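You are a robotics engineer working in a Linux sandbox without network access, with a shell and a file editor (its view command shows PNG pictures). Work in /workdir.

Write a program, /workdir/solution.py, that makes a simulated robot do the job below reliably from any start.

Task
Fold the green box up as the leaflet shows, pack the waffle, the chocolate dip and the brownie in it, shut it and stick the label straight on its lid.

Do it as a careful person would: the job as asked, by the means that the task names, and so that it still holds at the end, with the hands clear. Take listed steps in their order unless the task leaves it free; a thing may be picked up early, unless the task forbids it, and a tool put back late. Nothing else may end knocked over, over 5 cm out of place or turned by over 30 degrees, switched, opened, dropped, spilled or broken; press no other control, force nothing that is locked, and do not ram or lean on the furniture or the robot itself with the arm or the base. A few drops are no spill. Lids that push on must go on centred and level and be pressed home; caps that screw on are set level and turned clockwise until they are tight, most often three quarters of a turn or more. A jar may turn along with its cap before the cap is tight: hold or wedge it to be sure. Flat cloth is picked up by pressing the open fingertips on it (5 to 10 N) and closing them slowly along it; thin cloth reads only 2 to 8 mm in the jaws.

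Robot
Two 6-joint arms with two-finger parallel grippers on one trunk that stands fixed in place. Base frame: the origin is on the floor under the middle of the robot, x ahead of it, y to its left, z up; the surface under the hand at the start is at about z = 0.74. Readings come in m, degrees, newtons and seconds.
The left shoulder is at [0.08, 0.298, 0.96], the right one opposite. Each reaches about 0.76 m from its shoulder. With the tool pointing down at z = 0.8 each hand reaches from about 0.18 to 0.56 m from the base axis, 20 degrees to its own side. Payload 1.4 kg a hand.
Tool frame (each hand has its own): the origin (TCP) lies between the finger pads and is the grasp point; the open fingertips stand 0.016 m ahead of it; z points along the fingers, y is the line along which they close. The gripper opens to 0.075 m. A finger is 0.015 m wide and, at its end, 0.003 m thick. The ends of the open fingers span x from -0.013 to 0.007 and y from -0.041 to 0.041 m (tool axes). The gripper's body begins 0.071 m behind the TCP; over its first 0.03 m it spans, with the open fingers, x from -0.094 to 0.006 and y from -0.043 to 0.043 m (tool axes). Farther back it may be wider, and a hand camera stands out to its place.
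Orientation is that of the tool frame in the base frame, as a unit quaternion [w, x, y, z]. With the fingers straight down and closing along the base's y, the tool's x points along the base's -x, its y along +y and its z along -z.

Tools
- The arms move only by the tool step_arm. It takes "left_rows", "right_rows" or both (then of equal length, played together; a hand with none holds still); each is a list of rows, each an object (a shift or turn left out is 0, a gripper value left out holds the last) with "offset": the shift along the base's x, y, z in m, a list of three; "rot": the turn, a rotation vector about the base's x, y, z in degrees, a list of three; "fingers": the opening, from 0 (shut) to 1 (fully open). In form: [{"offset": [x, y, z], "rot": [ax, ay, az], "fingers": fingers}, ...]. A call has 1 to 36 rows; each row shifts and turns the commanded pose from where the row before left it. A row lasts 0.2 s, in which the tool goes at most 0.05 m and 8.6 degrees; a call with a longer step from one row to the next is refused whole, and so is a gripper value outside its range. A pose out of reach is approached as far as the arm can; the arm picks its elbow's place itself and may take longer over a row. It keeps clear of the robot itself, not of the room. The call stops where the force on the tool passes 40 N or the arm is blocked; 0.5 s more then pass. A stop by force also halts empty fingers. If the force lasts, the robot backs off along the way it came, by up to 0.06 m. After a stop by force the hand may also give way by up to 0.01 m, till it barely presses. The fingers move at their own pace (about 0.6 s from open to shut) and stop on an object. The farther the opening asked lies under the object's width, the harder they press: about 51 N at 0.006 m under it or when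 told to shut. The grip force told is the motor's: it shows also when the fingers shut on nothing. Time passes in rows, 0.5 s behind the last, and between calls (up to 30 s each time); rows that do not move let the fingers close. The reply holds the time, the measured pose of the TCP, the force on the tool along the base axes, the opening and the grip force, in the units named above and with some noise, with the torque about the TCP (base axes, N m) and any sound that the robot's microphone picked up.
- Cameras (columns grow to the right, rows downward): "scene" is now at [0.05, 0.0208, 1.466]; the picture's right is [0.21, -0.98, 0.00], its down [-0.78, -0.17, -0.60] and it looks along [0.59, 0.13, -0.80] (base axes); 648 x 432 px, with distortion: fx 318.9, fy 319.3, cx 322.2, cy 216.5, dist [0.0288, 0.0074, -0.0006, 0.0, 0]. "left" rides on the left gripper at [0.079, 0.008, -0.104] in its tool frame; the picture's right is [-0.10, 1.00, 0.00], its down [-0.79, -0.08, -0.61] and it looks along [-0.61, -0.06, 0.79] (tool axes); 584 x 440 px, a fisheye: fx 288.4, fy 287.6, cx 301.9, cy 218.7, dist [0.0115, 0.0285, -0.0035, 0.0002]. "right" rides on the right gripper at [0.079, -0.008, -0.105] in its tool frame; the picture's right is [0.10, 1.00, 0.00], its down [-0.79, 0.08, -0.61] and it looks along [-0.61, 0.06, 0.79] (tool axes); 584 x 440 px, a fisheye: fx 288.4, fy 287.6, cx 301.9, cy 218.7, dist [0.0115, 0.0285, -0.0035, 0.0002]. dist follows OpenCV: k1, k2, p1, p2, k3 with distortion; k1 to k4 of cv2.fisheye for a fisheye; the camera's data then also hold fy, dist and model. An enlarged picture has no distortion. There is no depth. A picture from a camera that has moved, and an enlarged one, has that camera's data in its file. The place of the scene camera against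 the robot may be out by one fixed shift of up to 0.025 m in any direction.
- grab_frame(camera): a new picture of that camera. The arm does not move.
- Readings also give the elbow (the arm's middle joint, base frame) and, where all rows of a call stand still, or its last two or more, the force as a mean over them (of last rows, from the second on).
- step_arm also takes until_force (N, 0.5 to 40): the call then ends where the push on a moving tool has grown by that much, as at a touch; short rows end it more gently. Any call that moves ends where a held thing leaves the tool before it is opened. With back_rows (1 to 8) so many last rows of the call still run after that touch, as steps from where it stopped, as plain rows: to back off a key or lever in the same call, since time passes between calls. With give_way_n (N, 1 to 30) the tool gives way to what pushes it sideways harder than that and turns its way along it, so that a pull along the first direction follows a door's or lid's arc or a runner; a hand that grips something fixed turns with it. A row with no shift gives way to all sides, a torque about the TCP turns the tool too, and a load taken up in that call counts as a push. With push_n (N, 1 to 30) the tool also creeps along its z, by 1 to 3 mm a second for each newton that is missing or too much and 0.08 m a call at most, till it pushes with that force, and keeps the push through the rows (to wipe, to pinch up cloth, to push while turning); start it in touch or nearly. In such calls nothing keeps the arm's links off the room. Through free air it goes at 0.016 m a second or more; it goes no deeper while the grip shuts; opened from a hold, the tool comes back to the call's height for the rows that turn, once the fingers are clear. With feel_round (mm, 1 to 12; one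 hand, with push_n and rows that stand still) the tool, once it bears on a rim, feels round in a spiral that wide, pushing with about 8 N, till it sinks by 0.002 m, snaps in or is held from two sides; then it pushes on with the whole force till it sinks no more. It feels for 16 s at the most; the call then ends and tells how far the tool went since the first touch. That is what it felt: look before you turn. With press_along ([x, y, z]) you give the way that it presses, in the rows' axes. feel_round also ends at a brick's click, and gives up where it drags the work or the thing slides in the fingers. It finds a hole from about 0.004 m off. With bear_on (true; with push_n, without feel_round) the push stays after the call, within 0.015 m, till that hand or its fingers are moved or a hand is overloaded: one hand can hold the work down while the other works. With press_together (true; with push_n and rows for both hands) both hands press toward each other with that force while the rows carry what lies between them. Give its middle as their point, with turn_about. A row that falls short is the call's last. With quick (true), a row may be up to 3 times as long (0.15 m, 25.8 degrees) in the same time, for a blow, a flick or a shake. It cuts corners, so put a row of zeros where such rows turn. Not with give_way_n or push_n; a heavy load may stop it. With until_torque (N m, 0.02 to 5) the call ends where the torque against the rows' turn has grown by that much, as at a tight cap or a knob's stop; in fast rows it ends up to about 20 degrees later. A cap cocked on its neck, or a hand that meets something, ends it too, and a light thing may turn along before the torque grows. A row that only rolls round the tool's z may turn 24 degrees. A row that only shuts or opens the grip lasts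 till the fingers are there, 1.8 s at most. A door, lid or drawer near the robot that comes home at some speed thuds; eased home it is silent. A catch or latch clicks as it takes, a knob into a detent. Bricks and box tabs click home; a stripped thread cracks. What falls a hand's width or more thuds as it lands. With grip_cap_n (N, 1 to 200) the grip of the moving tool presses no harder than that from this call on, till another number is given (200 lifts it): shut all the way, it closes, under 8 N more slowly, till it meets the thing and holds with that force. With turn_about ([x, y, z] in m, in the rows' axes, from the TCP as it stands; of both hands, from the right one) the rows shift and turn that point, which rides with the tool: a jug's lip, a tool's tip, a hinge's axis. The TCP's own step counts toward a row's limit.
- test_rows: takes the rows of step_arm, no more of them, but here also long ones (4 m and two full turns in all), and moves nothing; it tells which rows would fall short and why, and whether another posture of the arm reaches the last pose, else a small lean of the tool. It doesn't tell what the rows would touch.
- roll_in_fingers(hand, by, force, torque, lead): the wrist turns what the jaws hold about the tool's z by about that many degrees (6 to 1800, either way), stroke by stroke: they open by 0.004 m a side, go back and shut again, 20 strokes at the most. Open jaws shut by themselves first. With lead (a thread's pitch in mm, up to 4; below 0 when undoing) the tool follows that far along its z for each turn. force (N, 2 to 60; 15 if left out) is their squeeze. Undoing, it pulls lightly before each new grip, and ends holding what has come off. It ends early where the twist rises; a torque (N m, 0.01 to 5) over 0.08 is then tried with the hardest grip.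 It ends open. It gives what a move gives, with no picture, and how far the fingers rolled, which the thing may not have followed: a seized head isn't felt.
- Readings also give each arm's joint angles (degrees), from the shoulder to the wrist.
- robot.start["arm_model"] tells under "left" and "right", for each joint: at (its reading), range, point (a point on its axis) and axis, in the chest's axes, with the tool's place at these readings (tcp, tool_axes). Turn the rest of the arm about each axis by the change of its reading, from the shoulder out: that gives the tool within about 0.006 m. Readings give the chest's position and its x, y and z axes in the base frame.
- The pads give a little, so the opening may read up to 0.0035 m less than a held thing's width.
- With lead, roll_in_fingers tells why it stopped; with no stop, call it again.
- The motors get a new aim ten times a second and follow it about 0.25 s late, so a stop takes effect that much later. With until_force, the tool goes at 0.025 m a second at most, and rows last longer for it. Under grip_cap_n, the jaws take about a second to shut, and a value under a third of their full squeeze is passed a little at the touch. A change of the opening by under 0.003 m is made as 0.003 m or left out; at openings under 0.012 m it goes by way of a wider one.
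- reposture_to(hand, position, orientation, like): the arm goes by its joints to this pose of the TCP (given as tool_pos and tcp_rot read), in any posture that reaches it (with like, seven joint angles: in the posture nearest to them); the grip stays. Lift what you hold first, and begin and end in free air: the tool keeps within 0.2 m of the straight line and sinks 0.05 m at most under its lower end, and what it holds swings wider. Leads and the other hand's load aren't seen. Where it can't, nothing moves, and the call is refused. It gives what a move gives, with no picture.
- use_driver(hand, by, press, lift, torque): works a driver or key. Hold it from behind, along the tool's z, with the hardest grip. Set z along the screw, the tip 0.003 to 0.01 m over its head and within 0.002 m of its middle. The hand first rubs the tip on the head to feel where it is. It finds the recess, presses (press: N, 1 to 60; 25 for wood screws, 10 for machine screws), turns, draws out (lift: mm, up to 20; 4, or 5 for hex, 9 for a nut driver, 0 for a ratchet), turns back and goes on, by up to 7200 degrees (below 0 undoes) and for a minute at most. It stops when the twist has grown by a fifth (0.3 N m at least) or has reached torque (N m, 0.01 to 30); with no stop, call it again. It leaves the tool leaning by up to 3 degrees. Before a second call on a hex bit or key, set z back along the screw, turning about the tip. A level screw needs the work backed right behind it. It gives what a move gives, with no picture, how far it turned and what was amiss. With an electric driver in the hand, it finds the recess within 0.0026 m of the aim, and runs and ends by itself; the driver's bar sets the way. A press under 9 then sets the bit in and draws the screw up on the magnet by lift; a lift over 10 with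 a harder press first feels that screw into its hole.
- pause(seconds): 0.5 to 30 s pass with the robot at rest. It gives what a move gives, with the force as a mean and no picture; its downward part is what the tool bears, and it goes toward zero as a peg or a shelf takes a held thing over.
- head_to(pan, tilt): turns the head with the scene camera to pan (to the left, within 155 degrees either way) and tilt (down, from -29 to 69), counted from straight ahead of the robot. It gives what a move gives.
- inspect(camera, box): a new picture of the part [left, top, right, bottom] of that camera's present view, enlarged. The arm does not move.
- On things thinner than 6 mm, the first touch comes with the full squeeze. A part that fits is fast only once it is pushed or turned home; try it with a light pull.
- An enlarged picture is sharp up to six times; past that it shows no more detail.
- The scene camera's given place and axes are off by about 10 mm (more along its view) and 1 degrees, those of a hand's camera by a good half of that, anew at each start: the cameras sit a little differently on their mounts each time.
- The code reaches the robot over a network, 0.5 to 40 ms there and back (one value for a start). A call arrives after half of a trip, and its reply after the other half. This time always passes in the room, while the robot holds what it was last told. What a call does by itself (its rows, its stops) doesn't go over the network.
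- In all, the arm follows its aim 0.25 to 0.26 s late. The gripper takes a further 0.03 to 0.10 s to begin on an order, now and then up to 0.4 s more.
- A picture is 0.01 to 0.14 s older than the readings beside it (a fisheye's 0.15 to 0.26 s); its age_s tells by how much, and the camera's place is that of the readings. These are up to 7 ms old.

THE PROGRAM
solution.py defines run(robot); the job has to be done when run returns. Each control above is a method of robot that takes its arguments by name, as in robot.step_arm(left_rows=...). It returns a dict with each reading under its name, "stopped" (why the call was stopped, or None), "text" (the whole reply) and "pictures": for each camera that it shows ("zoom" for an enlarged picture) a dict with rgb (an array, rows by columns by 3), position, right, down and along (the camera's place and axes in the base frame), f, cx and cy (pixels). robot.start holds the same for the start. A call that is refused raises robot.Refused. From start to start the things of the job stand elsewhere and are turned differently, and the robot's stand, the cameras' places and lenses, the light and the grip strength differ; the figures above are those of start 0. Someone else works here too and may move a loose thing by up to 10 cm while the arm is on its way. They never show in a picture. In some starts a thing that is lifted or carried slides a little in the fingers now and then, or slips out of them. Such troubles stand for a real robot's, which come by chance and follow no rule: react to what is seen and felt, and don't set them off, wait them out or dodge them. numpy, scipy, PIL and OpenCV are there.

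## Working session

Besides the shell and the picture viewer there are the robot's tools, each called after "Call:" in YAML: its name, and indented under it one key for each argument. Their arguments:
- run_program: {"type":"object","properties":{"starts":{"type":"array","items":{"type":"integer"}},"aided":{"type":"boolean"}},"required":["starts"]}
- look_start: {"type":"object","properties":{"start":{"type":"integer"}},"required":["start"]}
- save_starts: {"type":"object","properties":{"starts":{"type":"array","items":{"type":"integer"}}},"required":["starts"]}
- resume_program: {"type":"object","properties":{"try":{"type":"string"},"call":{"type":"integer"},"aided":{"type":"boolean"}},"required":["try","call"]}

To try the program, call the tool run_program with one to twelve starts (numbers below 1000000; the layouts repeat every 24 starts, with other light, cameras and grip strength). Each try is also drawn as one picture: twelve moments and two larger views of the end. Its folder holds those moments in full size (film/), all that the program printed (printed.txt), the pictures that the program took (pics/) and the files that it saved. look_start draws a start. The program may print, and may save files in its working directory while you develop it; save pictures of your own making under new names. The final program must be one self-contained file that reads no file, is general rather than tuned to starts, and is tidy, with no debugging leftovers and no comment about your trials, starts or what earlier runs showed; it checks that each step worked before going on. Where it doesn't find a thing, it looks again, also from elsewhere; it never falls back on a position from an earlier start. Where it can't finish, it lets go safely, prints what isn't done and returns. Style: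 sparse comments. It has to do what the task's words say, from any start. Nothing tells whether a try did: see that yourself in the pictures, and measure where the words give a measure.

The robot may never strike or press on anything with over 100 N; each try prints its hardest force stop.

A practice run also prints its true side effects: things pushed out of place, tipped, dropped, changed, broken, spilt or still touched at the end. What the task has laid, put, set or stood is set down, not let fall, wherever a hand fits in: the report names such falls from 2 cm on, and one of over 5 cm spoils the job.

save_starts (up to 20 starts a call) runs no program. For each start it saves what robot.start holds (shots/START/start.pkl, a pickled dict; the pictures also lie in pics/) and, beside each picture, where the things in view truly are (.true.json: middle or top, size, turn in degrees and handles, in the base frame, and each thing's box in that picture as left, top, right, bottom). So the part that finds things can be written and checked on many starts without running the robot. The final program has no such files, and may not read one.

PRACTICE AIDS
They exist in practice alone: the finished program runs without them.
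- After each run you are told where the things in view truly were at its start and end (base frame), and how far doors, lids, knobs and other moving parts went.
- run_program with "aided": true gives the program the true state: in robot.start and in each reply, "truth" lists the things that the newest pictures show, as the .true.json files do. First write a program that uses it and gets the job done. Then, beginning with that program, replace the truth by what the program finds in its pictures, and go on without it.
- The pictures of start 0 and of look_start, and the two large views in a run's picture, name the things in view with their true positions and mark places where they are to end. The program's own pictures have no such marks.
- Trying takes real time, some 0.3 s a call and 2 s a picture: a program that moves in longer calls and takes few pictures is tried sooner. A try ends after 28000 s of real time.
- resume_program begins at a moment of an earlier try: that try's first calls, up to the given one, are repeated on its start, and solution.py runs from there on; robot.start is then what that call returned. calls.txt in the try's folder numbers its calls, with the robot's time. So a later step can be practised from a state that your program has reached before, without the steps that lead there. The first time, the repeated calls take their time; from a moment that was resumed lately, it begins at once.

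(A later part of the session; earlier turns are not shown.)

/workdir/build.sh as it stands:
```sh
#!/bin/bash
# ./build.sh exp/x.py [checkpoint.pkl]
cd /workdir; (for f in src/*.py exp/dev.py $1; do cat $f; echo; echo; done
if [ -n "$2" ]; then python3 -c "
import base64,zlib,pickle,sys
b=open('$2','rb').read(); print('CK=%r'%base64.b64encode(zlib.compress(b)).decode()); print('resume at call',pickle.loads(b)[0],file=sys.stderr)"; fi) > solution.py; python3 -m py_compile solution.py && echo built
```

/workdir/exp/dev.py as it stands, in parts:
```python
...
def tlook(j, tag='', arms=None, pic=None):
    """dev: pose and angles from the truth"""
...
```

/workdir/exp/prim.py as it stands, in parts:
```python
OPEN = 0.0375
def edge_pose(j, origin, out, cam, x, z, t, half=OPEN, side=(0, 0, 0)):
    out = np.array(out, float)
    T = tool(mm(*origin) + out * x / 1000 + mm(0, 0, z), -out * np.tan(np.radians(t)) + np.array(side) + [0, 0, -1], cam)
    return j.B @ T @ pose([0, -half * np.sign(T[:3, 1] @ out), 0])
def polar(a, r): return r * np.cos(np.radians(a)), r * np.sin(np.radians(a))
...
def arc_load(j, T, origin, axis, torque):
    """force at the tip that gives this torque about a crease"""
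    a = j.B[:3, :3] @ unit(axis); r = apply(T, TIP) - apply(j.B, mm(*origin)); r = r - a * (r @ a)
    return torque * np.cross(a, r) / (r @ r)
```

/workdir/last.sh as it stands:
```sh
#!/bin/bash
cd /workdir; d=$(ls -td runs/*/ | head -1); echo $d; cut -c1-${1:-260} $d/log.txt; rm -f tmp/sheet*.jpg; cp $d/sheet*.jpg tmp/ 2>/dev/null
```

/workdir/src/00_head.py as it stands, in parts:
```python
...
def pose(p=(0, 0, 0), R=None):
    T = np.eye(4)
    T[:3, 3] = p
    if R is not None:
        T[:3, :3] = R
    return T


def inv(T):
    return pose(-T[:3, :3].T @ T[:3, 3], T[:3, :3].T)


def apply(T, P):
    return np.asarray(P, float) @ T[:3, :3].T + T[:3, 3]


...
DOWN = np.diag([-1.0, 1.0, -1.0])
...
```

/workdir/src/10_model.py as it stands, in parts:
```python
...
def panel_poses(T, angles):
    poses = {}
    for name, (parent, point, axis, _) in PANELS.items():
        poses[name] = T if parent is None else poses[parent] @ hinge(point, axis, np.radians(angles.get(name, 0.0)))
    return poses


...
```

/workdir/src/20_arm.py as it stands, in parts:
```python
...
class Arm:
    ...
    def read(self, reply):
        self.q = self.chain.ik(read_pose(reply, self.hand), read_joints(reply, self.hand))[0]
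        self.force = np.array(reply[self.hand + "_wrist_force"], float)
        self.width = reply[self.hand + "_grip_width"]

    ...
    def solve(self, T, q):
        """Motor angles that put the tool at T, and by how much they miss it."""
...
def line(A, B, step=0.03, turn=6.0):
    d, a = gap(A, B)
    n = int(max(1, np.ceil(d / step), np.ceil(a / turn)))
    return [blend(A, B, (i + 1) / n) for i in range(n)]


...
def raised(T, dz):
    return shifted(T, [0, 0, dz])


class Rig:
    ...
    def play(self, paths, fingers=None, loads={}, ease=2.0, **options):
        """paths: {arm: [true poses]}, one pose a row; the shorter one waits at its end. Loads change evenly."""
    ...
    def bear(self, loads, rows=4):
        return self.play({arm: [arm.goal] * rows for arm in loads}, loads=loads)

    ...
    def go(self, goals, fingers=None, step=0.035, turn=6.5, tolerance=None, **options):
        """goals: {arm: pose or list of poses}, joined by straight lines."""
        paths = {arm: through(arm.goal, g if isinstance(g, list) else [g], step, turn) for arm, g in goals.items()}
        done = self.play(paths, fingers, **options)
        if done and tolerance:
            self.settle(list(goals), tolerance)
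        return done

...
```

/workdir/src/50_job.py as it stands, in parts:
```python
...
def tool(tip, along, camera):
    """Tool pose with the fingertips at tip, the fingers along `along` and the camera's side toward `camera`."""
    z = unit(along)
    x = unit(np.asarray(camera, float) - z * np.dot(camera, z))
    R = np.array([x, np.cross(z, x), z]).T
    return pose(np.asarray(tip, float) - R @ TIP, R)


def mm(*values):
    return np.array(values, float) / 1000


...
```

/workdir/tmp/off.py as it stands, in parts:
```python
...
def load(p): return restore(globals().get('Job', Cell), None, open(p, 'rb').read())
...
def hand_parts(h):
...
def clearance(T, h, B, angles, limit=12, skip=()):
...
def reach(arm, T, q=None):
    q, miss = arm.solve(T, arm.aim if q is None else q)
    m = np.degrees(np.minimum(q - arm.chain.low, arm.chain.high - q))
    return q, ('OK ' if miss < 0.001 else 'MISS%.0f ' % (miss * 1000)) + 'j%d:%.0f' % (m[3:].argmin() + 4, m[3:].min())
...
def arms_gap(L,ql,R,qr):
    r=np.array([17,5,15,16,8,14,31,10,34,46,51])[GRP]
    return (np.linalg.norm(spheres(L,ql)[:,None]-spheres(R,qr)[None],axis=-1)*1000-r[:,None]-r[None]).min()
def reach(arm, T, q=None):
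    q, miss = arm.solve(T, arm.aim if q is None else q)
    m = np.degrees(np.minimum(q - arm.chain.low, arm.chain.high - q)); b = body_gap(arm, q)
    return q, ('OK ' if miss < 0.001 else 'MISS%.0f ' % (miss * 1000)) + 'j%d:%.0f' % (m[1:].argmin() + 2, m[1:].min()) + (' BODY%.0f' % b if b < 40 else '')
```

```bash
cd /workdir && ./last.sh
```

```text
runs/026_start0/
[82] around box [0.407, 0.027, 0.741] -84 tilt 0 | feL=35 l tip [-119.5  -91.1   18.2] err [-3.9  0.9 -2.6] F [-1. -0. -3.] w30
[84] pinched box [0.407, 0.027, 0.741] -84 tilt 0 | feL=54 l tip [-115.   -89.7   21.7] err [0.2 2.5 0.9] F [-0. -0. -1.] w2
[86] f18 box [0.409, 0.029, 0.742] -86 tilt 0 | F=16 feL=56 l tip [-115.3  -83.3   27.8] err [-2.7  5.4 -1.4] F [-1. -6. -2.] w2
[88] f36 box [0.413, 0.031, 0.742] -88 tilt 0 | F=33 feL=55 l tip [-115.9  -74.9   31.4] err [-5.3  7.4 -3.3] F [ 0. -6. -1.] w2
[90] f54 box [0.416, 0.033, 0.741] -90 tilt 0 | F=51 feL=54 l tip [-119.9  -55.3   31.9] err [-4.4  7.3 -4.9] F [-0. -6.  0.] w2
[94] rel box [0.416, 0.033, 0.741] -90 tilt 0 | F=23 feL=29 l tip [-143.3  -62.8   70.7] err [ 0.6  7.5 -1. ] F [ 0. -1. -0.] w30
[94] CKPT front20 call 94
[97] under box [0.416, 0.033, 0.741] -90 tilt 0 | F=20 feL=29 l tip [ -39.3 -124.3    2.6] err [ 0.7 -7.7 -3.4] F [-1. -5.  2.] w0
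[100] 60 box [0.416, 0.033, 0.742] -90 tilt 0 | F=69 feL=29 l tip [-41.1 -86.4  43.8] err [-1.1  1.2 -1.2] F [ 0. -2. -6.] w0
[102] 90 box [0.416, 0.033, 0.741] -90 tilt 0 | F=92 feL=29 l tip [-41.2 -64.5  49.9] err [-1.2 -2.9 -0.1] F [-2. -7.  0.] w0
[104] 120 box [0.42, 0.033, 0.741] -92 tilt 0 | F=94 feL=29 l tip [-47.9 -58.2  35.5] err [ -7.9 -21.6  -7.8] F [-1. -8.  3.] w0
[106] 150 box [0.422, 0.034, 0.742] -93 tilt 1 | F=98 feL=29 oL=-2 tL=2 l tip [-47.  -62.   19.1] err [ -7.7 -39.3  -4.9] F [  0. -12.  10.] w0
[108] 175 box [0.425, 0.034, 0.744] -94 tilt 1 | F=103 feL=28 oL=-5 tL=4 beR=1 oR=2 l tip [-47.5 -63.7  -2.9] err [ -8.2 -45.7  -7.1] F [  2. -10.  14.] w0
[110] flat box [0.425, 0.034, 0.744] -94 tilt 1 | F=103 feL=28 oL=-5 tL=4 beR=1 oR=2 l tip [-46.8 -63.5  -3.3] err [ -7.5 -45.5  -7.5] F [ 4. -7. 22.] w0
[113] rel box [0.427, 0.034, 0.741] -96 tilt 0 | F=58 feL=27 beR=1 oR=1 l tip [-37.3 -98.1  86.8] err [ 2.7  3.5 -3.2] F [-1. -3. -0.] w0
[113] CKPT end call 113
```

```bash
cd /workdir
cat > exp/e13.py <<'E'
def experiment(j):
    L,R=j.arms
    box=[[-170,-160,0],[170,-160,0],[-170,60,120],[170,60,120]]
    tlook(j)
    def P(w,up=0,off=5):
        p=apply(panel_poses(np.eye(4),{'front':j.angles['front'],'fearL':w})['fearL'],mm(-145,-100,off))
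        return j.B@tool(p+[0,0,up],(0.25,0,-1),(0,-1,0))
    j.go({L:[raised(L.goal,0.04),P(45,0.08,10),P(45,0,10)]},0.0)
    w0=45
    for w in (5,-10,-25,-45):
        j.go({L:[P(a) for a in np.linspace(w0,w,5)]},step=0.008); tlook(j,'at%d'%w,[L],box if w==-25 else None)
        j.go({L:[P(a) for a in np.linspace(w,w0,5)]},step=0.015); tlook(j,'rel',[L])
E
./build.sh "exp/prim.py exp/e13.py" runs/026_start0/ck_end.pkl
```

```text
builtresume at call 113
```

Call:
resume_program:
  try: "runs/026_start0"
  call: 113
  aided: true

```text
start 0: the program ran to its end; ended at 160 s after 18 calls; force stops 0; side effects: waffle box is still touched; picture: runs/027_start0/film.png
truly, at the start (base frame, m): green box middle [0.432, 0.085, 0.741], turned -76.0 degrees; waffle middle [0.457, 0.403, 0.749], turned 129.0 degrees; green box inside top [0.435, 0.086, 0.743], turned -76.0 degrees; chocolate dip middle [0.32, 0.573, 0.748], turned -28.0 degrees; brownie middle [0.336, 0.398, 0.748], turned 170.0 degrees; label middle [0.402, -0.283, 0.815], turned -84.0 degrees; label feeder middle [0.439, -0.279, 0.777], turned -84.0 degrees; green box left inner wall middle [0.379, 0.29, 0.741], turned to 0.0 degrees (shut 90.0, open 0.0); green box left front ear middle [0.309, 0.185, 0.741], turned to -0.0 degrees (shut 90.0, open 0.0); green box left wall top middle [0.388, 0.255, 0.741], turned to 0.0 degrees (shut 90.0, open 0.0); green box left outer wall middle [0.397, 0.219, 0.741], turned to 0.0 degrees (shut 90.0, open 0.0); green box left back ear middle [0.491, 0.233, 0.741], turned to 0.0 degrees (shut 90.0, open 0.0); green box front wall middle [0.339, 0.062, 0.741], turned to 0.0 degrees (shut 90.0, open 0.0); green box right inner wall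 middle [0.485, -0.119, 0.741], turned to 0.0 degrees (shut 90.0, open 0.0); green box back wall middle [0.524, 0.109, 0.741], turned to -0.0 degrees (shut 90.0, open 0.0); green box right front ear middle [0.372, -0.062, 0.741], turned to -0.0 degrees (shut 90.0, open 0.0)
truly, at the end (base frame, m): green box middle [0.426, 0.033, 0.741], turned -95.0 degrees; waffle middle [0.457, 0.403, 0.749], turned 129.0 degrees; green box inside top [0.43, 0.033, 0.743], turned -95.0 degrees; brownie middle [0.336, 0.398, 0.748], turned 170.0 degrees; label middle [0.402, -0.283, 0.815], turned -84.0 degrees; green box left front ear middle [0.346, 0.168, 0.755], turned to 5.8 degrees (shut 90.0, open 0.0); green box back wall middle [0.521, 0.025, 0.741], turned to 0.0 degrees (shut 90.0, open 0.0); green box right outer wall middle [0.414, -0.104, 0.742], turned to 0.6 degrees (shut 90.0, open 0.0); green box left outer wall middle [0.438, 0.17, 0.742], turned to 0.0 degrees (shut 90.0, open 0.0); green box right back ear middle [0.508, -0.102, 0.742], turned to 1.2 degrees (shut 90.0, open 0.0); green box left wall top middle [0.441, 0.208, 0.742], turned to 1.1 degrees (shut 90.0, open 0.0); green box front wall middle [0.333, 0.042, 0.752], turned to 18.7 degrees (shut 90.0, open 0.0); green box left inner wall middle [0.444, 0.244, 0.742], turned to 0.0 degrees (shut 90.0, open 0.0); green box right wall top middle [0.411, -0.141, 0.742], turned to 0.1 degrees (shut 90.0, open 0.0); green box right front ear middle [0.323, -0.086, 0.752], turned to 0.0 degrees (shut 90.0, open 0.0); green box lid middle [0.615, 0.017, 0.741], turned to -0.0 degrees (shut 90.0, open 0.0)
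truly, parts that move: green box left inner wall turns from 90 (shut) to 0 (open) degrees: 0 at the start, 0 to 0 on the way, 0 at the end; green box left front ear turns from 90 (shut) to 0 (open) degrees: -0 at the start, -4.9 to 55.8 on the way, 5.8 at the end; green box left wall top turns from 90 (shut) to 0 (open) degrees: 0 at the start, 0 to 3.9 on the way, 1.1 at the end; green box left outer wall turns from 90 (shut) to 0 (open) degrees: 0 at the start, -5.2 to 0 on the way, 0 at the end; green box left back ear turns from 90 (shut) to 0 (open) degrees: 0 at the start, 0 to 0 on the way, 0 at the end; green box front wall turns from 90 (shut) to 0 (open) degrees: 0 at the start, 0 to 102.9 on the way, 18.7 at the end; green box right inner wall turns from 90 (shut) to 0 (open) degrees: 0 at the start, 0 to 0 on the way, 0 at the end; green box back wall turns from 90 (shut) to 0 (open) degrees: -0 at the start, -0 to 0.2 on the way, 0 at the end
```

```bash
cd /workdir && ./last.sh
```

```text
runs/027_start0/
[114]  box [0.427, 0.034, 0.741] -96 tilt 0 | F=58 feL=27 beR=1 oR=1 
[117] at5 box [0.427, 0.034, 0.741] -96 tilt 0 | F=50 feL=10 tL=1 beR=1 oR=1 l tip [-143.6  -75.8   35.2] err [ 0.8 -1.5 -2.1] F [ 1.  4. -2.] w0
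[119] rel box [0.427, 0.034, 0.741] -96 tilt 0 | F=50 feL=19 tL=1 beR=1 oR=1 l tip [-127.8  -56.9   52.1] err [ 0.5  2.2 -0.1] F [-1. -4.  0.] w0
[121] at-10 box [0.427, 0.034, 0.741] -96 tilt 0 | F=47 feL=-5 tL=1 beR=1 oR=1 l tip [-143.5  -86.4   26.1] err [ 1.7  2.  -1.5] F [ 0.  4. -2.] w0
[123] rel box [0.427, 0.034, 0.741] -96 tilt 0 | F=47 feL=6 tL=1 beR=1 oR=1 l tip [-128.3  -58.    51.8] err [-0.   3.8 -0.4] F [-1. -2.  0.] w0
[125] at-25 box [0.427, 0.034, 0.741] -95 tilt 0 | F=31 feL=-2 tL=1 beR=1 oR=1 l tip [-142.7  -96.1   19.7] err [0.2 2.3 1.4] F [-1.  4.  1.] w0
[127] rel box [0.426, 0.034, 0.741] -95 tilt 0 | F=44 feL=6 tL=1 beR=1 oR=1 l tip [-127.5  -74.2   48.2] err [ 0.8  2.1 -1.9] F [ 0.  1. -2.] w0
[129] at-45 box [0.426, 0.033, 0.741] -95 tilt 0 | F=9 feL=-1 tL=1 beR=1 oR=1 l tip [-140.5 -102.     6.7] err [-4.5  6.   0.1] F [-2.  1.  3.] w0
[131] rel box [0.426, 0.033, 0.741] -95 tilt 0 | F=19 feL=6 tL=1 beR=1 oR=1 l tip [-128.6  -92.5   38.5] err [-0.3  1.6 -2.3] F [-1. -0. -1.] w0
[131] CKPT end call 131
```

```bash
cd /workdir
cat >> exp/prim.py <<'E'
BOX=[[-170,-160,0],[170,-160,0],[-170,100,150],[170,100,150]]
def overbend_front(j, L):
    def G(x,z,t): return edge_pose(j,(L.side*40,-61.6,0),(0,-1,0),(L.side,0,0),x,z,t,0)
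    def A(a,r,t): return G(*polar(a,r),t)
    def arc(angles,r,t,torque): j.go({L:[A(a,r,t) for a in angles]},step=0.008,loads={L:arc_load(j,A(angles[-1],r,t),(0,-61.6,0),(-1,0,0),torque)})
    j.go({L:[G(90,80,25),G(80,7,25)]},0.0); j.go({L:[G(60,7,25)]},step=0.006)
    arc((15,30),54,25,0.25);arc((45,60),52,25,0.3)
    arc((75,90),50,22,0.3);tlook(j,'90',[L]); arc((105,120),50,22,0.3); tlook(j,'120',[L],BOX)
    arc((135,150),48,15,0.3);tlook(j,'150',[L]); arc((165,175),48,15,0.3); tlook(j,'175',[L]); j.bear({L:[0,0,-12]}); tlook(j,'flat',[L],BOX)
    j.bear({L:[0,0,0]}); j.go({L:[A(a,52,15) for a in range(165,70,-15)]+[G(25,60,10),G(25,110,0)]},step=0.015); tlook(j,'rel',[L],BOX)
E
cat > exp/e14.py <<'E'
def experiment(j):
    L,R=j.arms
    tlook(j)
    overbend_front(j,L)
E
./build.sh "exp/prim.py exp/e14.py" runs/027_start0/ck_end.pkl
```

```text
builtresume at call 131
```

Call:
resume_program:
  try: "runs/027_start0"
  call: 131
  aided: true

```text
start 0: the program ran to its end; ended at 181 s after 18 calls; force stops 0; side effects: waffle box is still touched; picture: runs/028_start0/film.png
truly, at the start (base frame, m): green box middle [0.432, 0.085, 0.741], turned -76.0 degrees; waffle middle [0.457, 0.403, 0.749], turned 129.0 degrees; green box inside top [0.435, 0.086, 0.743], turned -76.0 degrees; chocolate dip middle [0.32, 0.573, 0.748], turned -28.0 degrees; brownie middle [0.336, 0.398, 0.748], turned 170.0 degrees; label middle [0.402, -0.283, 0.815], turned -84.0 degrees; label feeder middle [0.439, -0.279, 0.777], turned -84.0 degrees; green box left inner wall middle [0.379, 0.29, 0.741], turned to 0.0 degrees (shut 90.0, open 0.0); green box left front ear middle [0.309, 0.185, 0.741], turned to -0.0 degrees (shut 90.0,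 open 0.0); green box left wall top middle [0.388, 0.255, 0.741], turned to 0.0 degrees (shut 90.0, open 0.0); green box left outer wall middle [0.397, 0.219, 0.741], turned to 0.0 degrees (shut 90.0, open 0.0); green box left back ear middle [0.491, 0.233, 0.741], turned to 0.0 degrees (shut 90.0, open 0.0); green box front wall middle [0.339, 0.062, 0.741], turned to 0.0 degrees (shut 90.0, open 0.0); green box right inner wall middle [0.485, -0.119, 0.741], turned to 0.0 degrees (shut 90.0, open 0.0); green box back wall middle [0.524, 0.109, 0.741], turned to -0.0 degrees (shut 90.0, open 0.0); green box right front ear middle [0.372, -0.062, 0.741], turned to -0.0 degrees (shut 90.0, open 0.0)
truly, at the end (base frame, m): green box middle [0.426, 0.033, 0.741], turned -95.0 degrees; waffle middle [0.457, 0.403, 0.749], turned 129.0 degrees; green box inside top [0.43, 0.033, 0.743], turned -95.0 degrees; chocolate dip middle [0.32, 0.573, 0.748], turned -28.0 degrees; brownie middle [0.336, 0.398, 0.748], turned 170.0 degrees; label middle [0.402, -0.283, 0.815], turned -84.0 degrees; green box back wall middle [0.521, 0.025, 0.742], turned to 0.0 degrees (shut 90.0, open 0.0); green box right outer wall middle [0.414, -0.104, 0.741], turned to 0.0 degrees (shut 90.0, open 0.0); green box front wall middle [0.364, 0.039, 0.775], turned to 89.5 degrees (shut 90.0, open 0.0); green box right back ear middle [0.508, -0.102, 0.742], turned to 1.2 degrees (shut 90.0, open 0.0); green box left front ear middle [0.358, 0.161, 0.774], turned to -39.4 degrees (shut 90.0, open 0.0); green box right front ear middle [0.336, -0.08, 0.774], turned to -39.4 degrees (shut 90.0, open 0.0); green box right wall top middle [0.41, -0.141, 0.742], turned to 0.1 degrees (shut 90.0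, open 0.0); green box lid middle [0.615, 0.016, 0.742], turned to -0.0 degrees (shut 90.0, open 0.0); green box right inner wall middle [0.407, -0.178, 0.742], turned to 0.0 degrees (shut 90.0, open 0.0); green box right lid wing middle [0.605, -0.101, 0.742], turned to 1.1 degrees (shut 90.0, open 0.0)
truly, parts that move: green box left inner wall turns from 90 (shut) to 0 (open) degrees: 0 at the start, 0 to 0 on the way, 0 at the end; green box left front ear turns from 90 (shut) to 0 (open) degrees: -0 at the start, -77.9 to 27.1 on the way, -39.4 at the end; green box left wall top turns from 90 (shut) to 0 (open) degrees: 0 at the start, 0 to 1.2 on the way, 1.2 at the end; green box left outer wall turns from 90 (shut) to 0 (open) degrees: 0 at the start, 0 to 0 on the way, -0 at the end; green box left back ear turns from 90 (shut) to 0 (open) degrees: 0 at the start, 0 to 0 on the way, 0 at the end; green box front wall turns from 90 (shut) to 0 (open) degrees: 0 at the start, 0 to 161.3 on the way, 89.5 at the end; green box right inner wall turns from 90 (shut) to 0 (open) degrees: 0 at the start, 0 to 0 on the way, 0 at the end; green box back wall turns from 90 (shut) to 0 (open) degrees: -0 at the start, -0 to -0 on the way, 0 at the end
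```

```bash
cd /workdir && ./last.sh
```

```text
runs/028_start0/
[132]  box [0.426, 0.033, 0.741] -95 tilt 0 | F=19 feL=6 tL=1 beR=1 oR=1 
[138] 90 box [0.426, 0.033, 0.741] -95 tilt 0 | F=97 feL=6 tL=1 beR=1 oR=1 l tip [-40.8 -61.1  52.1] err [-0.8  0.3  2.1] F [-1. -7. -0.] w0
[140] 120 box [0.426, 0.033, 0.741] -95 tilt 0 | F=125 feL=1 tL=1 beR=1 l tip [-40.2 -35.4  43.7] err [-0.2  1.2  0.4] F [-1. -4.  3.] w0
[142] 150 box [0.426, 0.033, 0.741] -95 tilt 0 | F=142 feL=-13 tL=1 feR=-12 beR=1 l tip [-39.  -22.8  32.1] err [ 1.  -2.8  8.1] F [-1. -7. 11.] w0
[144] 175 box [0.426, 0.033, 0.741] -95 tilt 0 | F=152 feL=-44 tL=1 feR=-43 beR=1 l tip [-38.  -16.8  23. ] err [ 2.  -3.  18.8] F [ 0. -7. 20.] w0
[146] flat box [0.426, 0.033, 0.741] -95 tilt 0 | F=161 feL=-78 tL=1 feR=-78 beR=1 l tip [-36.7 -12.5  14.8] err [ 3.3  1.3 10.6] F [ 1. -4. 22.] w0
[149] rel box [0.426, 0.033, 0.741] -95 tilt 0 | F=90 feL=-39 feR=-39 beR=1 wR=1 l tip [-38.1 -86.3 108.4] err [ 1.9  0.3 -1.6] F [-2. -3. -0.] w0
[149] CKPT end call 149
```

```bash
cd /workdir
cat >> exp/prim.py <<'E'
def fold_front_ear(j, arm):
    s=arm.side; name='fear'+'LR'[s>0]; w0=j.angles[name]
    def P(u,v,z,half=OPEN):
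        T=tool(mm(u,v,z),(-s*0.3,0,-1),(s,0,0))
        return j.B@T@pose([0,-half*np.sign(T[1,1]),0])
    def A(w,z=36,r=38,off=0):
        c,n=np.cos(np.radians(w)),np.sin(np.radians(w))
        return P(s*(100+r*c+off*n),-61.6+r*n-off*c,z)
    start=min(w0,0)-8
    j.go({arm:[raised(arm.goal,0.02),A(start,95,off=20),A(start,off=20)]},1.0); tlook(j,'start',[arm])
    j.go({arm:[A(w,off=8) for w in range(int(start),91,10)]},step=0.01); tlook(j,'90',[arm],BOX)
    j.go({arm:[A(w,off=6) for w in range(100,151,10)]},step=0.01); tlook(j,'150',[arm],BOX)
    for wd in (12,6,0):
        j.play({arm:line(arm.goal,P(s*62,-60,36,0),0.008)+[P(s*62,-60,36,0)]*2},wd/75); tlook(j,'pinch',[arm],BOX if wd==0 else None)
    j.play({arm:line(arm.goal,P(s*62,-45,36,0),0.005)},0.8)
    j.go({arm:P(s*70,-45,110,0)}); tlook(j,'rel',[arm],BOX)
E
cat > exp/e15.py <<'E'
def experiment(j):
    L,R=j.arms
    tlook(j)
    fold_front_ear(j,L)
E
./build.sh "exp/prim.py exp/e15.py" runs/028_start0/ck_end.pkl
```

```text
builtresume at call 149
```

Call:
resume_program:
  try: "runs/028_start0"
  call: 149
  aided: true

```text
start 0: the program ran to its end; ended at 195 s after 16 calls; force stops 0; side effects: waffle box is still touched; picture: runs/029_start0/film.png
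truly, at the start (base frame, m): green box middle [0.432, 0.085, 0.741], turned -76.0 degrees; waffle middle [0.457, 0.403, 0.749], turned 129.0 degrees; green box inside top [0.435, 0.086, 0.743], turned -76.0 degrees; chocolate dip middle [0.32, 0.573, 0.748], turned -28.0 degrees; brownie middle [0.336, 0.398, 0.748], turned 170.0 degrees; label middle [0.402, -0.283, 0.815], turned -84.0 degrees; label feeder middle [0.439, -0.279, 0.777], turned -84.0 degrees; green box left inner wall middle [0.379, 0.29, 0.741], turned to 0.0 degrees (shut 90.0, open 0.0); green box left front ear middle [0.309, 0.185, 0.741], turned to -0.0 degrees (shut 90.0, open 0.0); green box left wall top middle [0.388, 0.255, 0.741], turned to 0.0 degrees (shut 90.0, open 0.0); green box left outer wall middle [0.397, 0.219, 0.741], turned to 0.0 degrees (shut 90.0, open 0.0); green box left back ear middle [0.491, 0.233, 0.741], turned to 0.0 degrees (shut 90.0, open 0.0); green box front wall middle [0.339, 0.062, 0.741], turned to 0.0 degrees (shut 90.0, open 0.0); green box right inner wall middle [0.485, -0.119, 0.741], turned to 0.0 degrees (shut 90.0, open 0.0); green box back wall middle [0.524, 0.109, 0.741], turned to -0.0 degrees (shut 90.0, open 0.0); green box right front ear middle [0.372, -0.062, 0.741], turned to -0.0 degrees (shut 90.0, open 0.0)
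truly, at the end (base frame, m): green box middle [0.426, 0.033, 0.741], turned -96.0 degrees; waffle middle [0.457, 0.403, 0.749], turned 129.0 degrees; green box inside top [0.43, 0.033, 0.743], turned -96.0 degrees; chocolate dip middle [0.32, 0.573, 0.748], turned -28.0 degrees; brownie middle [0.336, 0.398, 0.748], turned 170.0 degrees; label middle [0.402, -0.283, 0.815], turned -84.0 degrees; green box back wall middle [0.521, 0.024, 0.742], turned to 0.0 degrees (shut 90.0, open 0.0); green box right outer wall middle [0.413, -0.104, 0.742], turned to 0.4 degrees (shut 90.0, open 0.0); green box front wall middle [0.365, 0.039, 0.775], turned to 90.2 degrees (shut 90.0, open 0.0); green box right back ear middle [0.508, -0.103, 0.742], turned to 1.2 degrees (shut 90.0, open 0.0); green box left front ear middle [0.374, 0.166, 0.774], turned to -6.0 degrees (shut 90.0, open 0.0); green box right front ear middle [0.336, -0.08, 0.774], turned to -39.3 degrees (shut 90.0, open 0.0); green box right wall top middle [0.409, -0.141, 0.742], turned to 0.1 degrees (shut 90.0, open 0.0); green box left outer wall middle [0.439, 0.17, 0.742], turned to 0.0 degrees (shut 90.0, open 0.0); green box lid middle [0.615, 0.015, 0.742], turned to -0.0 degrees (shut 90.0, open 0.0); green box left wall top middle [0.443, 0.207, 0.742], turned to 1.1 degrees (shut 90.0, open 0.0)
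truly, parts that move: green box left inner wall turns from 90 (shut) to 0 (open) degrees: 0 at the start, 0 to 0 on the way, 0 at the end; green box left front ear turns from 90 (shut) to 0 (open) degrees: -0 at the start, -77.9 to 7.7 on the way, -6 at the end; green box left wall top turns from 90 (shut) to 0 (open) degrees: 0 at the start, 0 to 1.4 on the way, 1.1 at the end; green box left outer wall turns from 90 (shut) to 0 (open) degrees: 0 at the start, -1.7 to 0 on the way, 0 at the end; green box left back ear turns from 90 (shut) to 0 (open) degrees: 0 at the start, 0 to 0 on the way, 0 at the end; green box front wall turns from 90 (shut) to 0 (open) degrees: 0 at the start, 0 to 161.3 on the way, 90.2 at the end; green box right inner wall turns from 90 (shut) to 0 (open) degrees: 0 at the start, 0 to 0 on the way, -0 at the end; green box back wall turns from 90 (shut) to 0 (open) degrees: -0 at the start, -0 to -0 on the way, 0 at the end
```

```bash
cd /workdir && ./last.sh
```

```text
runs/029_start0/
[150]  box [0.426, 0.033, 0.741] -95 tilt 0 | F=90 feL=-39 feR=-39 beR=1 wR=1 
[152] start box [0.426, 0.033, 0.741] -95 tilt 0 | F=90 feL=-39 tL=1 feR=-39 beR=1 l tip [-118.4 -153.6   30.1] err [ -7.4 -13.   -5.9] F [1. 1. 2.] w75
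[154] 90 box [0.426, 0.033, 0.742] -95 tilt 0 | F=112 feL=8 oL=-2 tL=1 feR=-39 beR=1 l tip [-131.6  -86.9   34.2] err [-19.  -24.5  -1.8] F [-4. -6.  4.] w75
[156] 150 box [0.426, 0.033, 0.742] -95 tilt 0 | F=108 feL=7 oL=-1 tL=1 feR=-39 beR=1 l tip [-91.7 -96.8  29.6] err [-21.6 -21.9  -6.4] F [-1.  2.  1.] w75
[158] pinch box [0.426, 0.033, 0.741] -95 tilt 0 | F=104 feL=-6 tL=1 feR=-39 beR=1 l tip [-71.1 -65.4  33.3] err [-9.3 -5.4 -2.7] F [-3. -4.  1.] w12
[160] pinch box [0.426, 0.033, 0.741] -95 tilt 0 | F=103 feL=-6 tL=1 feR=-39 beR=1 l tip [-70.4 -63.8  33.1] err [-8.4 -3.8 -2.9] F [-1. -4.  1.] w6
[162] pinch box [0.426, 0.033, 0.741] -95 tilt 0 | F=100 feL=-6 tL=1 feR=-39 beR=1 l tip [-70.1 -63.7  33.1] err [-8.1 -3.7 -2.9] F [-2. -3.  1.] w0
[165] rel box [0.426, 0.033, 0.741] -96 tilt 0 | F=90 feL=-6 tL=1 feR=-39 beR=1 l tip [-65.1 -39.4 110.3] err [4.9 5.6 0.3] F [ 0. -0. -1.] w60
[165] CKPT end call 165
```

```bash
cd /workdir
python3 - <<'E'
s=open('exp/prim.py').read()
s=s[:s.index('def fold_front_ear')]+'''def ear_sweep(j, s, w, z=9, r=43, off=4):
    c,n=np.cos(np.radians(w)),np.sin(np.radians(w))
    lean=np.array([s*(0.25+0.35*max(n,0)),-0.36*np.clip(c*1.4,-1,1),1])
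    return j.B@tool(mm(s*(100+r*c+off*n),-61.6+r*n-off*c,z),-lean,(s,0,0))
def fold_front_ear(j, arm):
    s=arm.side; name='fear'+'LR'[s>0]; w0=j.angles[name]
    A=lambda w,**k: ear_sweep(j,s,w,**k)
    def arc(ws,f=2.0):
        w=np.radians(ws[-1]); j.go({arm:[A(w) for w in ws]},step=0.01,loads={arm:j.B[:3,:3]@[-s*np.sin(w)*f,np.cos(w)*f,0]})
    start=int(min(w0,0)-8)
    j.go({arm:[raised(arm.goal,0.02),A(start,z=95,off=15),A(start,off=15)]},0.0,tolerance=0.002); tlook(j,'start',[arm])
    arc(range(start,31,10)); tlook(j,'30',[arm],BOX)
    arc(range(40,91,10)); tlook(j,'90',[arm],BOX)
    arc(range(100,151,10)); tlook(j,'150',[arm],BOX)
    arc((160,170,178),3); tlook(j,'178',[arm],BOX)
    j.go({arm:[A(w,z=z) for w,z in ((160,12),(140,30),(115,50),(95,70),(80,100))]},step=0.015,loads={arm:[0,0,0]}); tlook(j,'rel',[arm],BOX)
'''
open('exp/prim.py','w').write(s)
E
cat > tmp/r2.py <<'E'
exec(open('/workdir/tmp/off.py').read())
j=load('runs/028_start0/ck_end.pkl'); L,R=j.arms; q=None
for w in (-47,0,30,60,90,120,150,175):
    T=ear_sweep(j,-1,w); q,m=reach(L,T,q); print(w,m,round(arms_gap(L,q,R,R.aim)),clearance(T,0,j.B,{'front':90,'fearL':w},8))
E
python3 tmp/r2.py; ./build.sh "exp/prim.py exp/e15.py" runs/028_start0/ck_end.pkl
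```

```text
-47 OK j3:28 135 f-/fearL -1, f+/fearL -1
0 OK j3:33 140 f-/fearL 2, f+/fearL -1
30 OK j3:36 134 f-/table 7, f-/fearL 2, f+/fearL -1
60 OK j6:39 117 f-/table 7, f-/fearL -1, f+/table 7, f+/fearL -1
90 OK j6:40 95 f-/table 7, f-/fearL -1, f+/table 7, f+/fearL -1
120 OK j4:40 73 f-/table 7, f-/fearL -1, f+/table 7, f+/fearL -1
150 OK j4:31 59 f-/fearL -1, f+/table 7, f+/fearL 2
175 OK j4:31 46 f-/front 4, f-/fearL -0, f+/table 8, f+/front 7, f+/fearL 2
builtresume at call 149
```

Call:
resume_program:
  try: "runs/028_start0"
  call: 149
  aided: true

```text
start 0: the program ran to its end; ended at 195 s after 15 calls; force stops 0; side effects: waffle box is still touched; picture: runs/030_start0/film.png
truly, at the start (base frame, m): green box middle [0.432, 0.085, 0.741], turned -76.0 degrees; waffle middle [0.457, 0.403, 0.749], turned 129.0 degrees; green box inside top [0.435, 0.086, 0.743], turned -76.0 degrees; chocolate dip middle [0.32, 0.573, 0.748], turned -28.0 degrees; brownie middle [0.336, 0.398, 0.748], turned 170.0 degrees; label middle [0.402, -0.283, 0.815], turned -84.0 degrees; label feeder middle [0.439, -0.279, 0.777], turned -84.0 degrees; green box left inner wall middle [0.379, 0.29, 0.741], turned to 0.0 degrees (shut 90.0, open 0.0); green box left front ear middle [0.309, 0.185, 0.741], turned to -0.0 degrees (shut 90.0, open 0.0); green box left wall top middle [0.388, 0.255, 0.741], turned to 0.0 degrees (shut 90.0, open 0.0); green box left outer wall middle [0.397, 0.219, 0.741], turned to 0.0 degrees (shut 90.0, open 0.0); green box left back ear middle [0.491, 0.233, 0.741], turned to 0.0 degrees (shut 90.0, open 0.0); green box front wall middle [0.339, 0.062, 0.741], turned to 0.0 degrees (shut 90.0, open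 0.0); green box right inner wall middle [0.485, -0.119, 0.741], turned to 0.0 degrees (shut 90.0, open 0.0); green box back wall middle [0.524, 0.109, 0.741], turned to -0.0 degrees (shut 90.0, open 0.0); green box right front ear middle [0.372, -0.062, 0.741], turned to -0.0 degrees (shut 90.0, open 0.0)
truly, at the end (base frame, m): green box middle [0.427, 0.032, 0.741], turned -96.0 degrees; waffle middle [0.457, 0.403, 0.749], turned 129.0 degrees; green box inside top [0.431, 0.032, 0.743], turned -96.0 degrees; chocolate dip middle [0.32, 0.573, 0.748], turned -28.0 degrees; brownie middle [0.336, 0.398, 0.748], turned 170.0 degrees; label middle [0.402, -0.283, 0.815], turned -84.0 degrees; green box back wall middle [0.522, 0.023, 0.742], turned to 0.0 degrees (shut 90.0, open 0.0); green box left front ear middle [0.38, 0.165, 0.774], turned to 4.8 degrees (shut 90.0, open 0.0); green box right outer wall middle [0.413, -0.105, 0.742], turned to 0.1 degrees (shut 90.0, open 0.0); green box front wall middle [0.365, 0.038, 0.775], turned to 89.8 degrees (shut 90.0, open 0.0); green box right back ear middle [0.508, -0.104, 0.742], turned to 1.3 degrees (shut 90.0, open 0.0); green box left outer wall middle [0.44, 0.169, 0.741], turned to -0.0 degrees (shut 90.0, open 0.0); green box left wall top middle [0.444, 0.206, 0.742], turned to 1.3 degrees (shut 90.0, open 0.0); green box right front ear middle [0.336, -0.081, 0.774], turned to -39.3 degrees (shut 90.0, open 0.0); green box right wall top middle [0.409, -0.142, 0.742], turned to -0.1 degrees (shut 90.0, open 0.0); green box left inner wall middle [0.448, 0.243, 0.743], turned to 1.0 degrees (shut 90.0, open 0.0)
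truly, parts that move: green box left inner wall turns from 90 (shut) to 0 (open) degrees: 0 at the start, 0 to 1 on the way, 1 at the end; green box left front ear turns from 90 (shut) to 0 (open) degrees: -0 at the start, -39.4 to 34.7 on the way, 4.8 at the end; green box left wall top turns from 90 (shut) to 0 (open) degrees: 0 at the start, 0 to 10.9 on the way, 1.3 at the end; green box left outer wall turns from 90 (shut) to 0 (open) degrees: 0 at the start, -15.1 to 0 on the way, -0 at the end; green box left back ear turns from 90 (shut) to 0 (open) degrees: 0 at the start, 0 to 0 on the way, 0 at the end; green box front wall turns from 90 (shut) to 0 (open) degrees: 0 at the start, 0 to 113.2 on the way, 89.8 at the end; green box right inner wall turns from 90 (shut) to 0 (open) degrees: 0 at the start, 0 to 0 on the way, 0 at the end; green box back wall turns from 90 (shut) to 0 (open) degrees: -0 at the start, -0 to 0.2 on the way, 0 at the end
```

```bash
cd /workdir && ./last.sh
```

```text
runs/030_start0/
[150]  box [0.426, 0.033, 0.741] -95 tilt 0 | F=90 feL=-39 feR=-39 beR=1 wR=1 
[154] start box [0.426, 0.033, 0.741] -95 tilt 0 | F=90 feL=-39 tL=1 feR=-39 beR=1 l tip [-117.5 -103.     9.1] err [0.9 0.2 0.1] F [ 1.  0. -2.] w0
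[156] 30 box [0.426, 0.033, 0.741] -95 tilt 0 | F=94 feL=33 tL=1 feR=-39 beR=1 l tip [-141.2  -46.4    9. ] err [-0.1  2.1 -0. ] F [-1. -4. -0.] w0
[158] 90 box [0.427, 0.032, 0.748] -96 tilt 4 | F=113 feL=35 oL=-15 tL=11 feR=-39 beR=4 oR=4 l tip [-130.   -45.4    9.9] err [-26.  -26.8   0.9] F [-11.  -8.   9.] w0
[160] 150 box [0.427, 0.032, 0.746] -96 tilt 3 | F=108 feL=33 oL=-11 tL=8 iL=1 feR=-39 beR=2 oR=3 l tip [-132.6  -74.2   30.6] err [-67.8 -37.6  21.6] F [-18.  -1.  11.] w0
[162] 178 box [0.427, 0.032, 0.741] -96 tilt 0 | F=92 feL=13 tL=1 iL=1 feR=-39 beR=1 l tip [-128.3  -89.4   36.2] err [-71.1 -33.3  27.2] F [-16.   4.  10.] w0
[164] rel box [0.427, 0.032, 0.741] -96 tilt 0 | F=90 feL=5 tL=1 iL=1 feR=-39 beR=1 l tip [-111.5  -24.5   96.1] err [-0.1 -4.5 -3.9] F [0. 3. 0.] w0
[164] CKPT end call 164
```

```bash
cd /workdir
python3 - <<'E'
s=open('exp/prim.py').read()
a=s.index('    lean=np.array([s*(0.25'); b=s.index('def fold_front_ear')
s=s[:a]+'''    front=np.interp(w,[0,40,100,150],[0.62,0.45,0,-0.3]); out=np.interp(w,[0,60,120,170],[0.0,0.25,0.3,0.2]); roll=np.radians(np.interp(w,[10,90],[72,50]))
    return j.B@tool(mm(s*(100+r*c+off*n),-61.6+r*n-off*c,z),(-s*out,front,-1),(-s*np.sin(roll),-np.cos(roll)-0*front,-front*np.cos(roll)-out*np.sin(roll)))
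'''+s[b:]
open('exp/prim.py','w').write(s)
E
cat >> tmp/off.py <<'E'
def overhang(T,h,P,normal):
    "how far the finger (z<65) sticks out along `normal` (box frame) beyond its tip"
    Q=apply(inv(P)@T,np.r_[hand_parts(h)['f-'],hand_parts(h)['f+']])*1000; d=Q@normal
    return d[(Q[:,2]>45)&(Q[:,2]<63)].max()-d[Q[:,2]<Q[:,2].min()+6].max()
E
cat > tmp/r2.py <<'E'
exec(open('/workdir/tmp/off.py').read())
j=load('runs/028_start0/ck_end.pkl'); L,R=j.arms; q=None
for w in (-47,-15,0,15,30,60,90,120,150,175):
    T=ear_sweep(j,-1,w); q,m=reach(L,T,q); print(w,m,round(arms_gap(L,q,R,R.aim)),round(overhang(T,0,j.B,[np.sin(np.radians(w)),np.cos(np.radians(w)),0])),clearance(T,0,j.B,{'front':90,'fearL':w},5))
q=R.solve(pose([.35,-.1,.9],DOWN),R.aim)[0]
print([reach(R,ear_sweep(j,1,w),q)[1] for w in (-47,0,30,90,150,175)])
E
python3 tmp/r2.py; ./build.sh "exp/prim.py exp/e15.py" runs/028_start0/ck_end.pkl
```

```text
-47 OK j3:17 BODY39 123 23 f-/fearL -1, f+/fearL -1
-15 OK j3:20 127 6 f-/fearL -1, f+/fearL 2
0 OK j3:23 126 -2 f-/fearL -0, f+/fearL 2
15 OK j3:28 122 -5 f-/fearL -0, f+/fearL 2
30 OK j3:35 114 -7 f-/fearL -0, f+/fearL 2
60 OK j3:51 95 -4 f-/fearL -1, f+/fearL 0
90 OK j4:61 72 -3 f-/fearL -1, f+/fearL -1
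120 OK j4:45 50 -9 f-/fearL -1, f+/fearL -1
150 OK j4:31 36 -10 f-/fearL -1, f+/fearL -1
175 OK j4:34 38 -4 f-/front 4, f-/fearL -0, f+/front 1, f+/fearL -1
['OK j6:3', 'OK j6:10', 'OK j6:25', 'OK j6:44', 'OK j4:37', 'OK j6:35']
builtresume at call 149
```

Call:
resume_program:
  try: "runs/028_start0"
  call: 149
  aided: true

```text
start 0: the program ran to its end; ended at 199 s after 13 calls; force stops 1, the hardest at 59 N; side effects: waffle box back is still touched; picture: runs/031_start0/film.png
truly, at the start (base frame, m): green box middle [0.432, 0.085, 0.741], turned -76.0 degrees; waffle middle [0.457, 0.403, 0.749], turned 129.0 degrees; green box inside top [0.435, 0.086, 0.743], turned -76.0 degrees; chocolate dip middle [0.32, 0.573, 0.748], turned -28.0 degrees; brownie middle [0.336, 0.398, 0.748], turned 170.0 degrees; label middle [0.402, -0.283, 0.815], turned -84.0 degrees; label feeder middle [0.439, -0.279, 0.777], turned -84.0 degrees; green box left inner wall middle [0.379, 0.29, 0.741], turned to 0.0 degrees (shut 90.0, open 0.0); green box left front ear middle [0.309, 0.185, 0.741], turned to -0.0 degrees (shut 90.0, open 0.0); green box left wall top middle [0.388, 0.255, 0.741], turned to 0.0 degrees (shut 90.0, open 0.0); green box left outer wall middle [0.397, 0.219, 0.741], turned to 0.0 degrees (shut 90.0, open 0.0); green box left back ear middle [0.491, 0.233, 0.741], turned to 0.0 degrees (shut 90.0, open 0.0); green box front wall middle [0.339, 0.062, 0.741], turned to 0.0 degrees (shut 90.0, open 0.0); green box right inner wall middle [0.485, -0.119, 0.741], turned to 0.0 degrees (shut 90.0, open 0.0); green box back wall middle [0.524, 0.109, 0.741], turned to -0.0 degrees (shut 90.0, open 0.0); green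 box right front ear middle [0.372, -0.062, 0.741], turned to -0.0 degrees (shut 90.0, open 0.0)
truly, at the end (base frame, m): green box middle [0.38, 0.027, 0.741], turned -91.0 degrees; waffle middle [0.457, 0.403, 0.749], turned 129.0 degrees; green box inside top [0.384, 0.027, 0.743], turned -91.0 degrees; chocolate dip middle [0.32, 0.573, 0.748], turned -28.0 degrees; brownie middle [0.336, 0.398, 0.748], turned 170.0 degrees; label middle [0.402, -0.283, 0.815], turned -84.0 degrees; green box back wall middle [0.476, 0.026, 0.741], turned to -0.0 degrees (shut 90.0, open 0.0); green box left front ear middle [0.343, 0.134, 0.777], turned to 76.8 degrees (shut 90.0, open 0.0); green box right back ear middle [0.473, -0.101, 0.742], turned to 1.1 degrees (shut 90.0, open 0.0); green box left outer wall middle [0.382, 0.165, 0.741], turned to -0.0 degrees (shut 90.0, open 0.0); green box right outer wall middle [0.379, -0.11, 0.742], turned to 0.0 degrees (shut 90.0, open 0.0); green box left wall top middle [0.382, 0.202, 0.742], turned to 0.5 degrees (shut 90.0, open 0.0); green box lid middle [0.57, 0.025, 0.741], turned to 0.0 degrees (shut 90.0, open 0.0); green box front wall middle [0.315, 0.028, 0.775], turned to 84.0 degrees (shut 90.0, open 0.0); green box left back ear middle [0.476, 0.154, 0.742], turned to 0.0 degrees (shut 90.0, open 0.0); green box right lid wing middle [0.569, -0.092, 0.742], turned to 1.1 degrees (shut 90.0, open 0.0)
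truly, parts that move: green box left inner wall turns from 90 (shut) to 0 (open) degrees: 0 at the start, 0 to 0 on the way, 0 at the end; green box left front ear turns from 90 (shut) to 0 (open) degrees: -0 at the start, -39.4 to 139.7 on the way, 76.8 at the end; green box left wall top turns from 90 (shut) to 0 (open) degrees: 0 at the start, 0 to 1.2 on the way, 0.5 at the end; green box left outer wall turns from 90 (shut) to 0 (open) degrees: 0 at the start, 0 to 0 on the way, -0 at the end; green box left back ear turns from 90 (shut) to 0 (open) degrees: 0 at the start, 0 to 0 on the way, 0 at the end; green box front wall turns from 90 (shut) to 0 (open) degrees: 0 at the start, 0 to 89.5 on the way, 84 at the end; green box right inner wall turns from 90 (shut) to 0 (open) degrees: 0 at the start, 0 to 0 on the way, 0 at the end; green box back wall turns from 90 (shut) to 0 (open) degrees: -0 at the start, -0 to -0 on the way, -0 at the end
```

```bash
cd /workdir && ./last.sh
```

```text
runs/031_start0/
[150]  box [0.426, 0.033, 0.741] -95 tilt 0 | F=90 feL=-39 feR=-39 beR=1 wR=1 
[151] STOPPED stopped in row 29 (left hand): the force on the tool passed its limit at 59 N (the readings are from after the stop); the commanded pose is now the measured one
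[151] TEXT ['stops so far: 1, the hardest at 59 N', 'stopped in row 29 (left hand): the force on the tool passed its limit at 59 N (the readings are from after the stop); the commanded pose is now the measured one']
[152] start box [0.426, 0.033, 0.741] -95 tilt 0 | F=90 feL=-39 tL=1 feR=-39 beR=1 l tip [-127.  -121.6    1.9] err [ 0.2  0.2 -0.1] F [ 0. -0.  1.] w0
[153] TEXT ['stops so far: 1, the hardest at 59 N']
[154] 30 box [0.432, 0.034, 0.742] -100 tilt 0 | F=90 feL=18 tL=1 feR=-39 beR=1 l tip [-141.3  -39.8   12.7] err [-0.2  8.7  3.7] F [ 1. -3.  2.] w0
[155] TEXT ['stops so far: 1, the hardest at 59 N']
[156] 90 box [0.442, 0.031, 0.742] -106 tilt 0 | F=88 feL=95 tL=1 feR=-39 beR=1 l tip [-105.5  -13.3    7.4] err [-1.5  5.3 -1.6] F [-1. -3.  1.] w0
[157] TEXT ['stops so far: 1, the hardest at 59 N']
[158] 150 box [0.432, 0.031, 0.742] -103 tilt 0 | F=87 feL=138 tL=1 feR=-39 beR=1 l tip [-65.2 -38.    6.4] err [-0.4 -1.3 -2.6] F [-0. -6.  1.] w0
[159] TEXT ['stops so far: 1, the hardest at 59 N']
[160] 178 box [0.401, 0.03, 0.741] -96 tilt 0 | F=86 feL=140 tL=1 beR=1 l tip [-60.  -71.2   2.1] err [ -2.8 -15.1  -6.9] F [-1.  5. -1.] w0
[161] TEXT ['stops so far: 1, the hardest at 59 N']
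[162] rel box [0.38, 0.027, 0.741] -91 tilt 0 | F=84 feL=77 beR=1 wR=1 l tip [-111.2  -25.2   97. ] err [ 0.2 -5.2 -3. ] F [ 1.  3. -0.] w0
[162] CKPT end call 162
```

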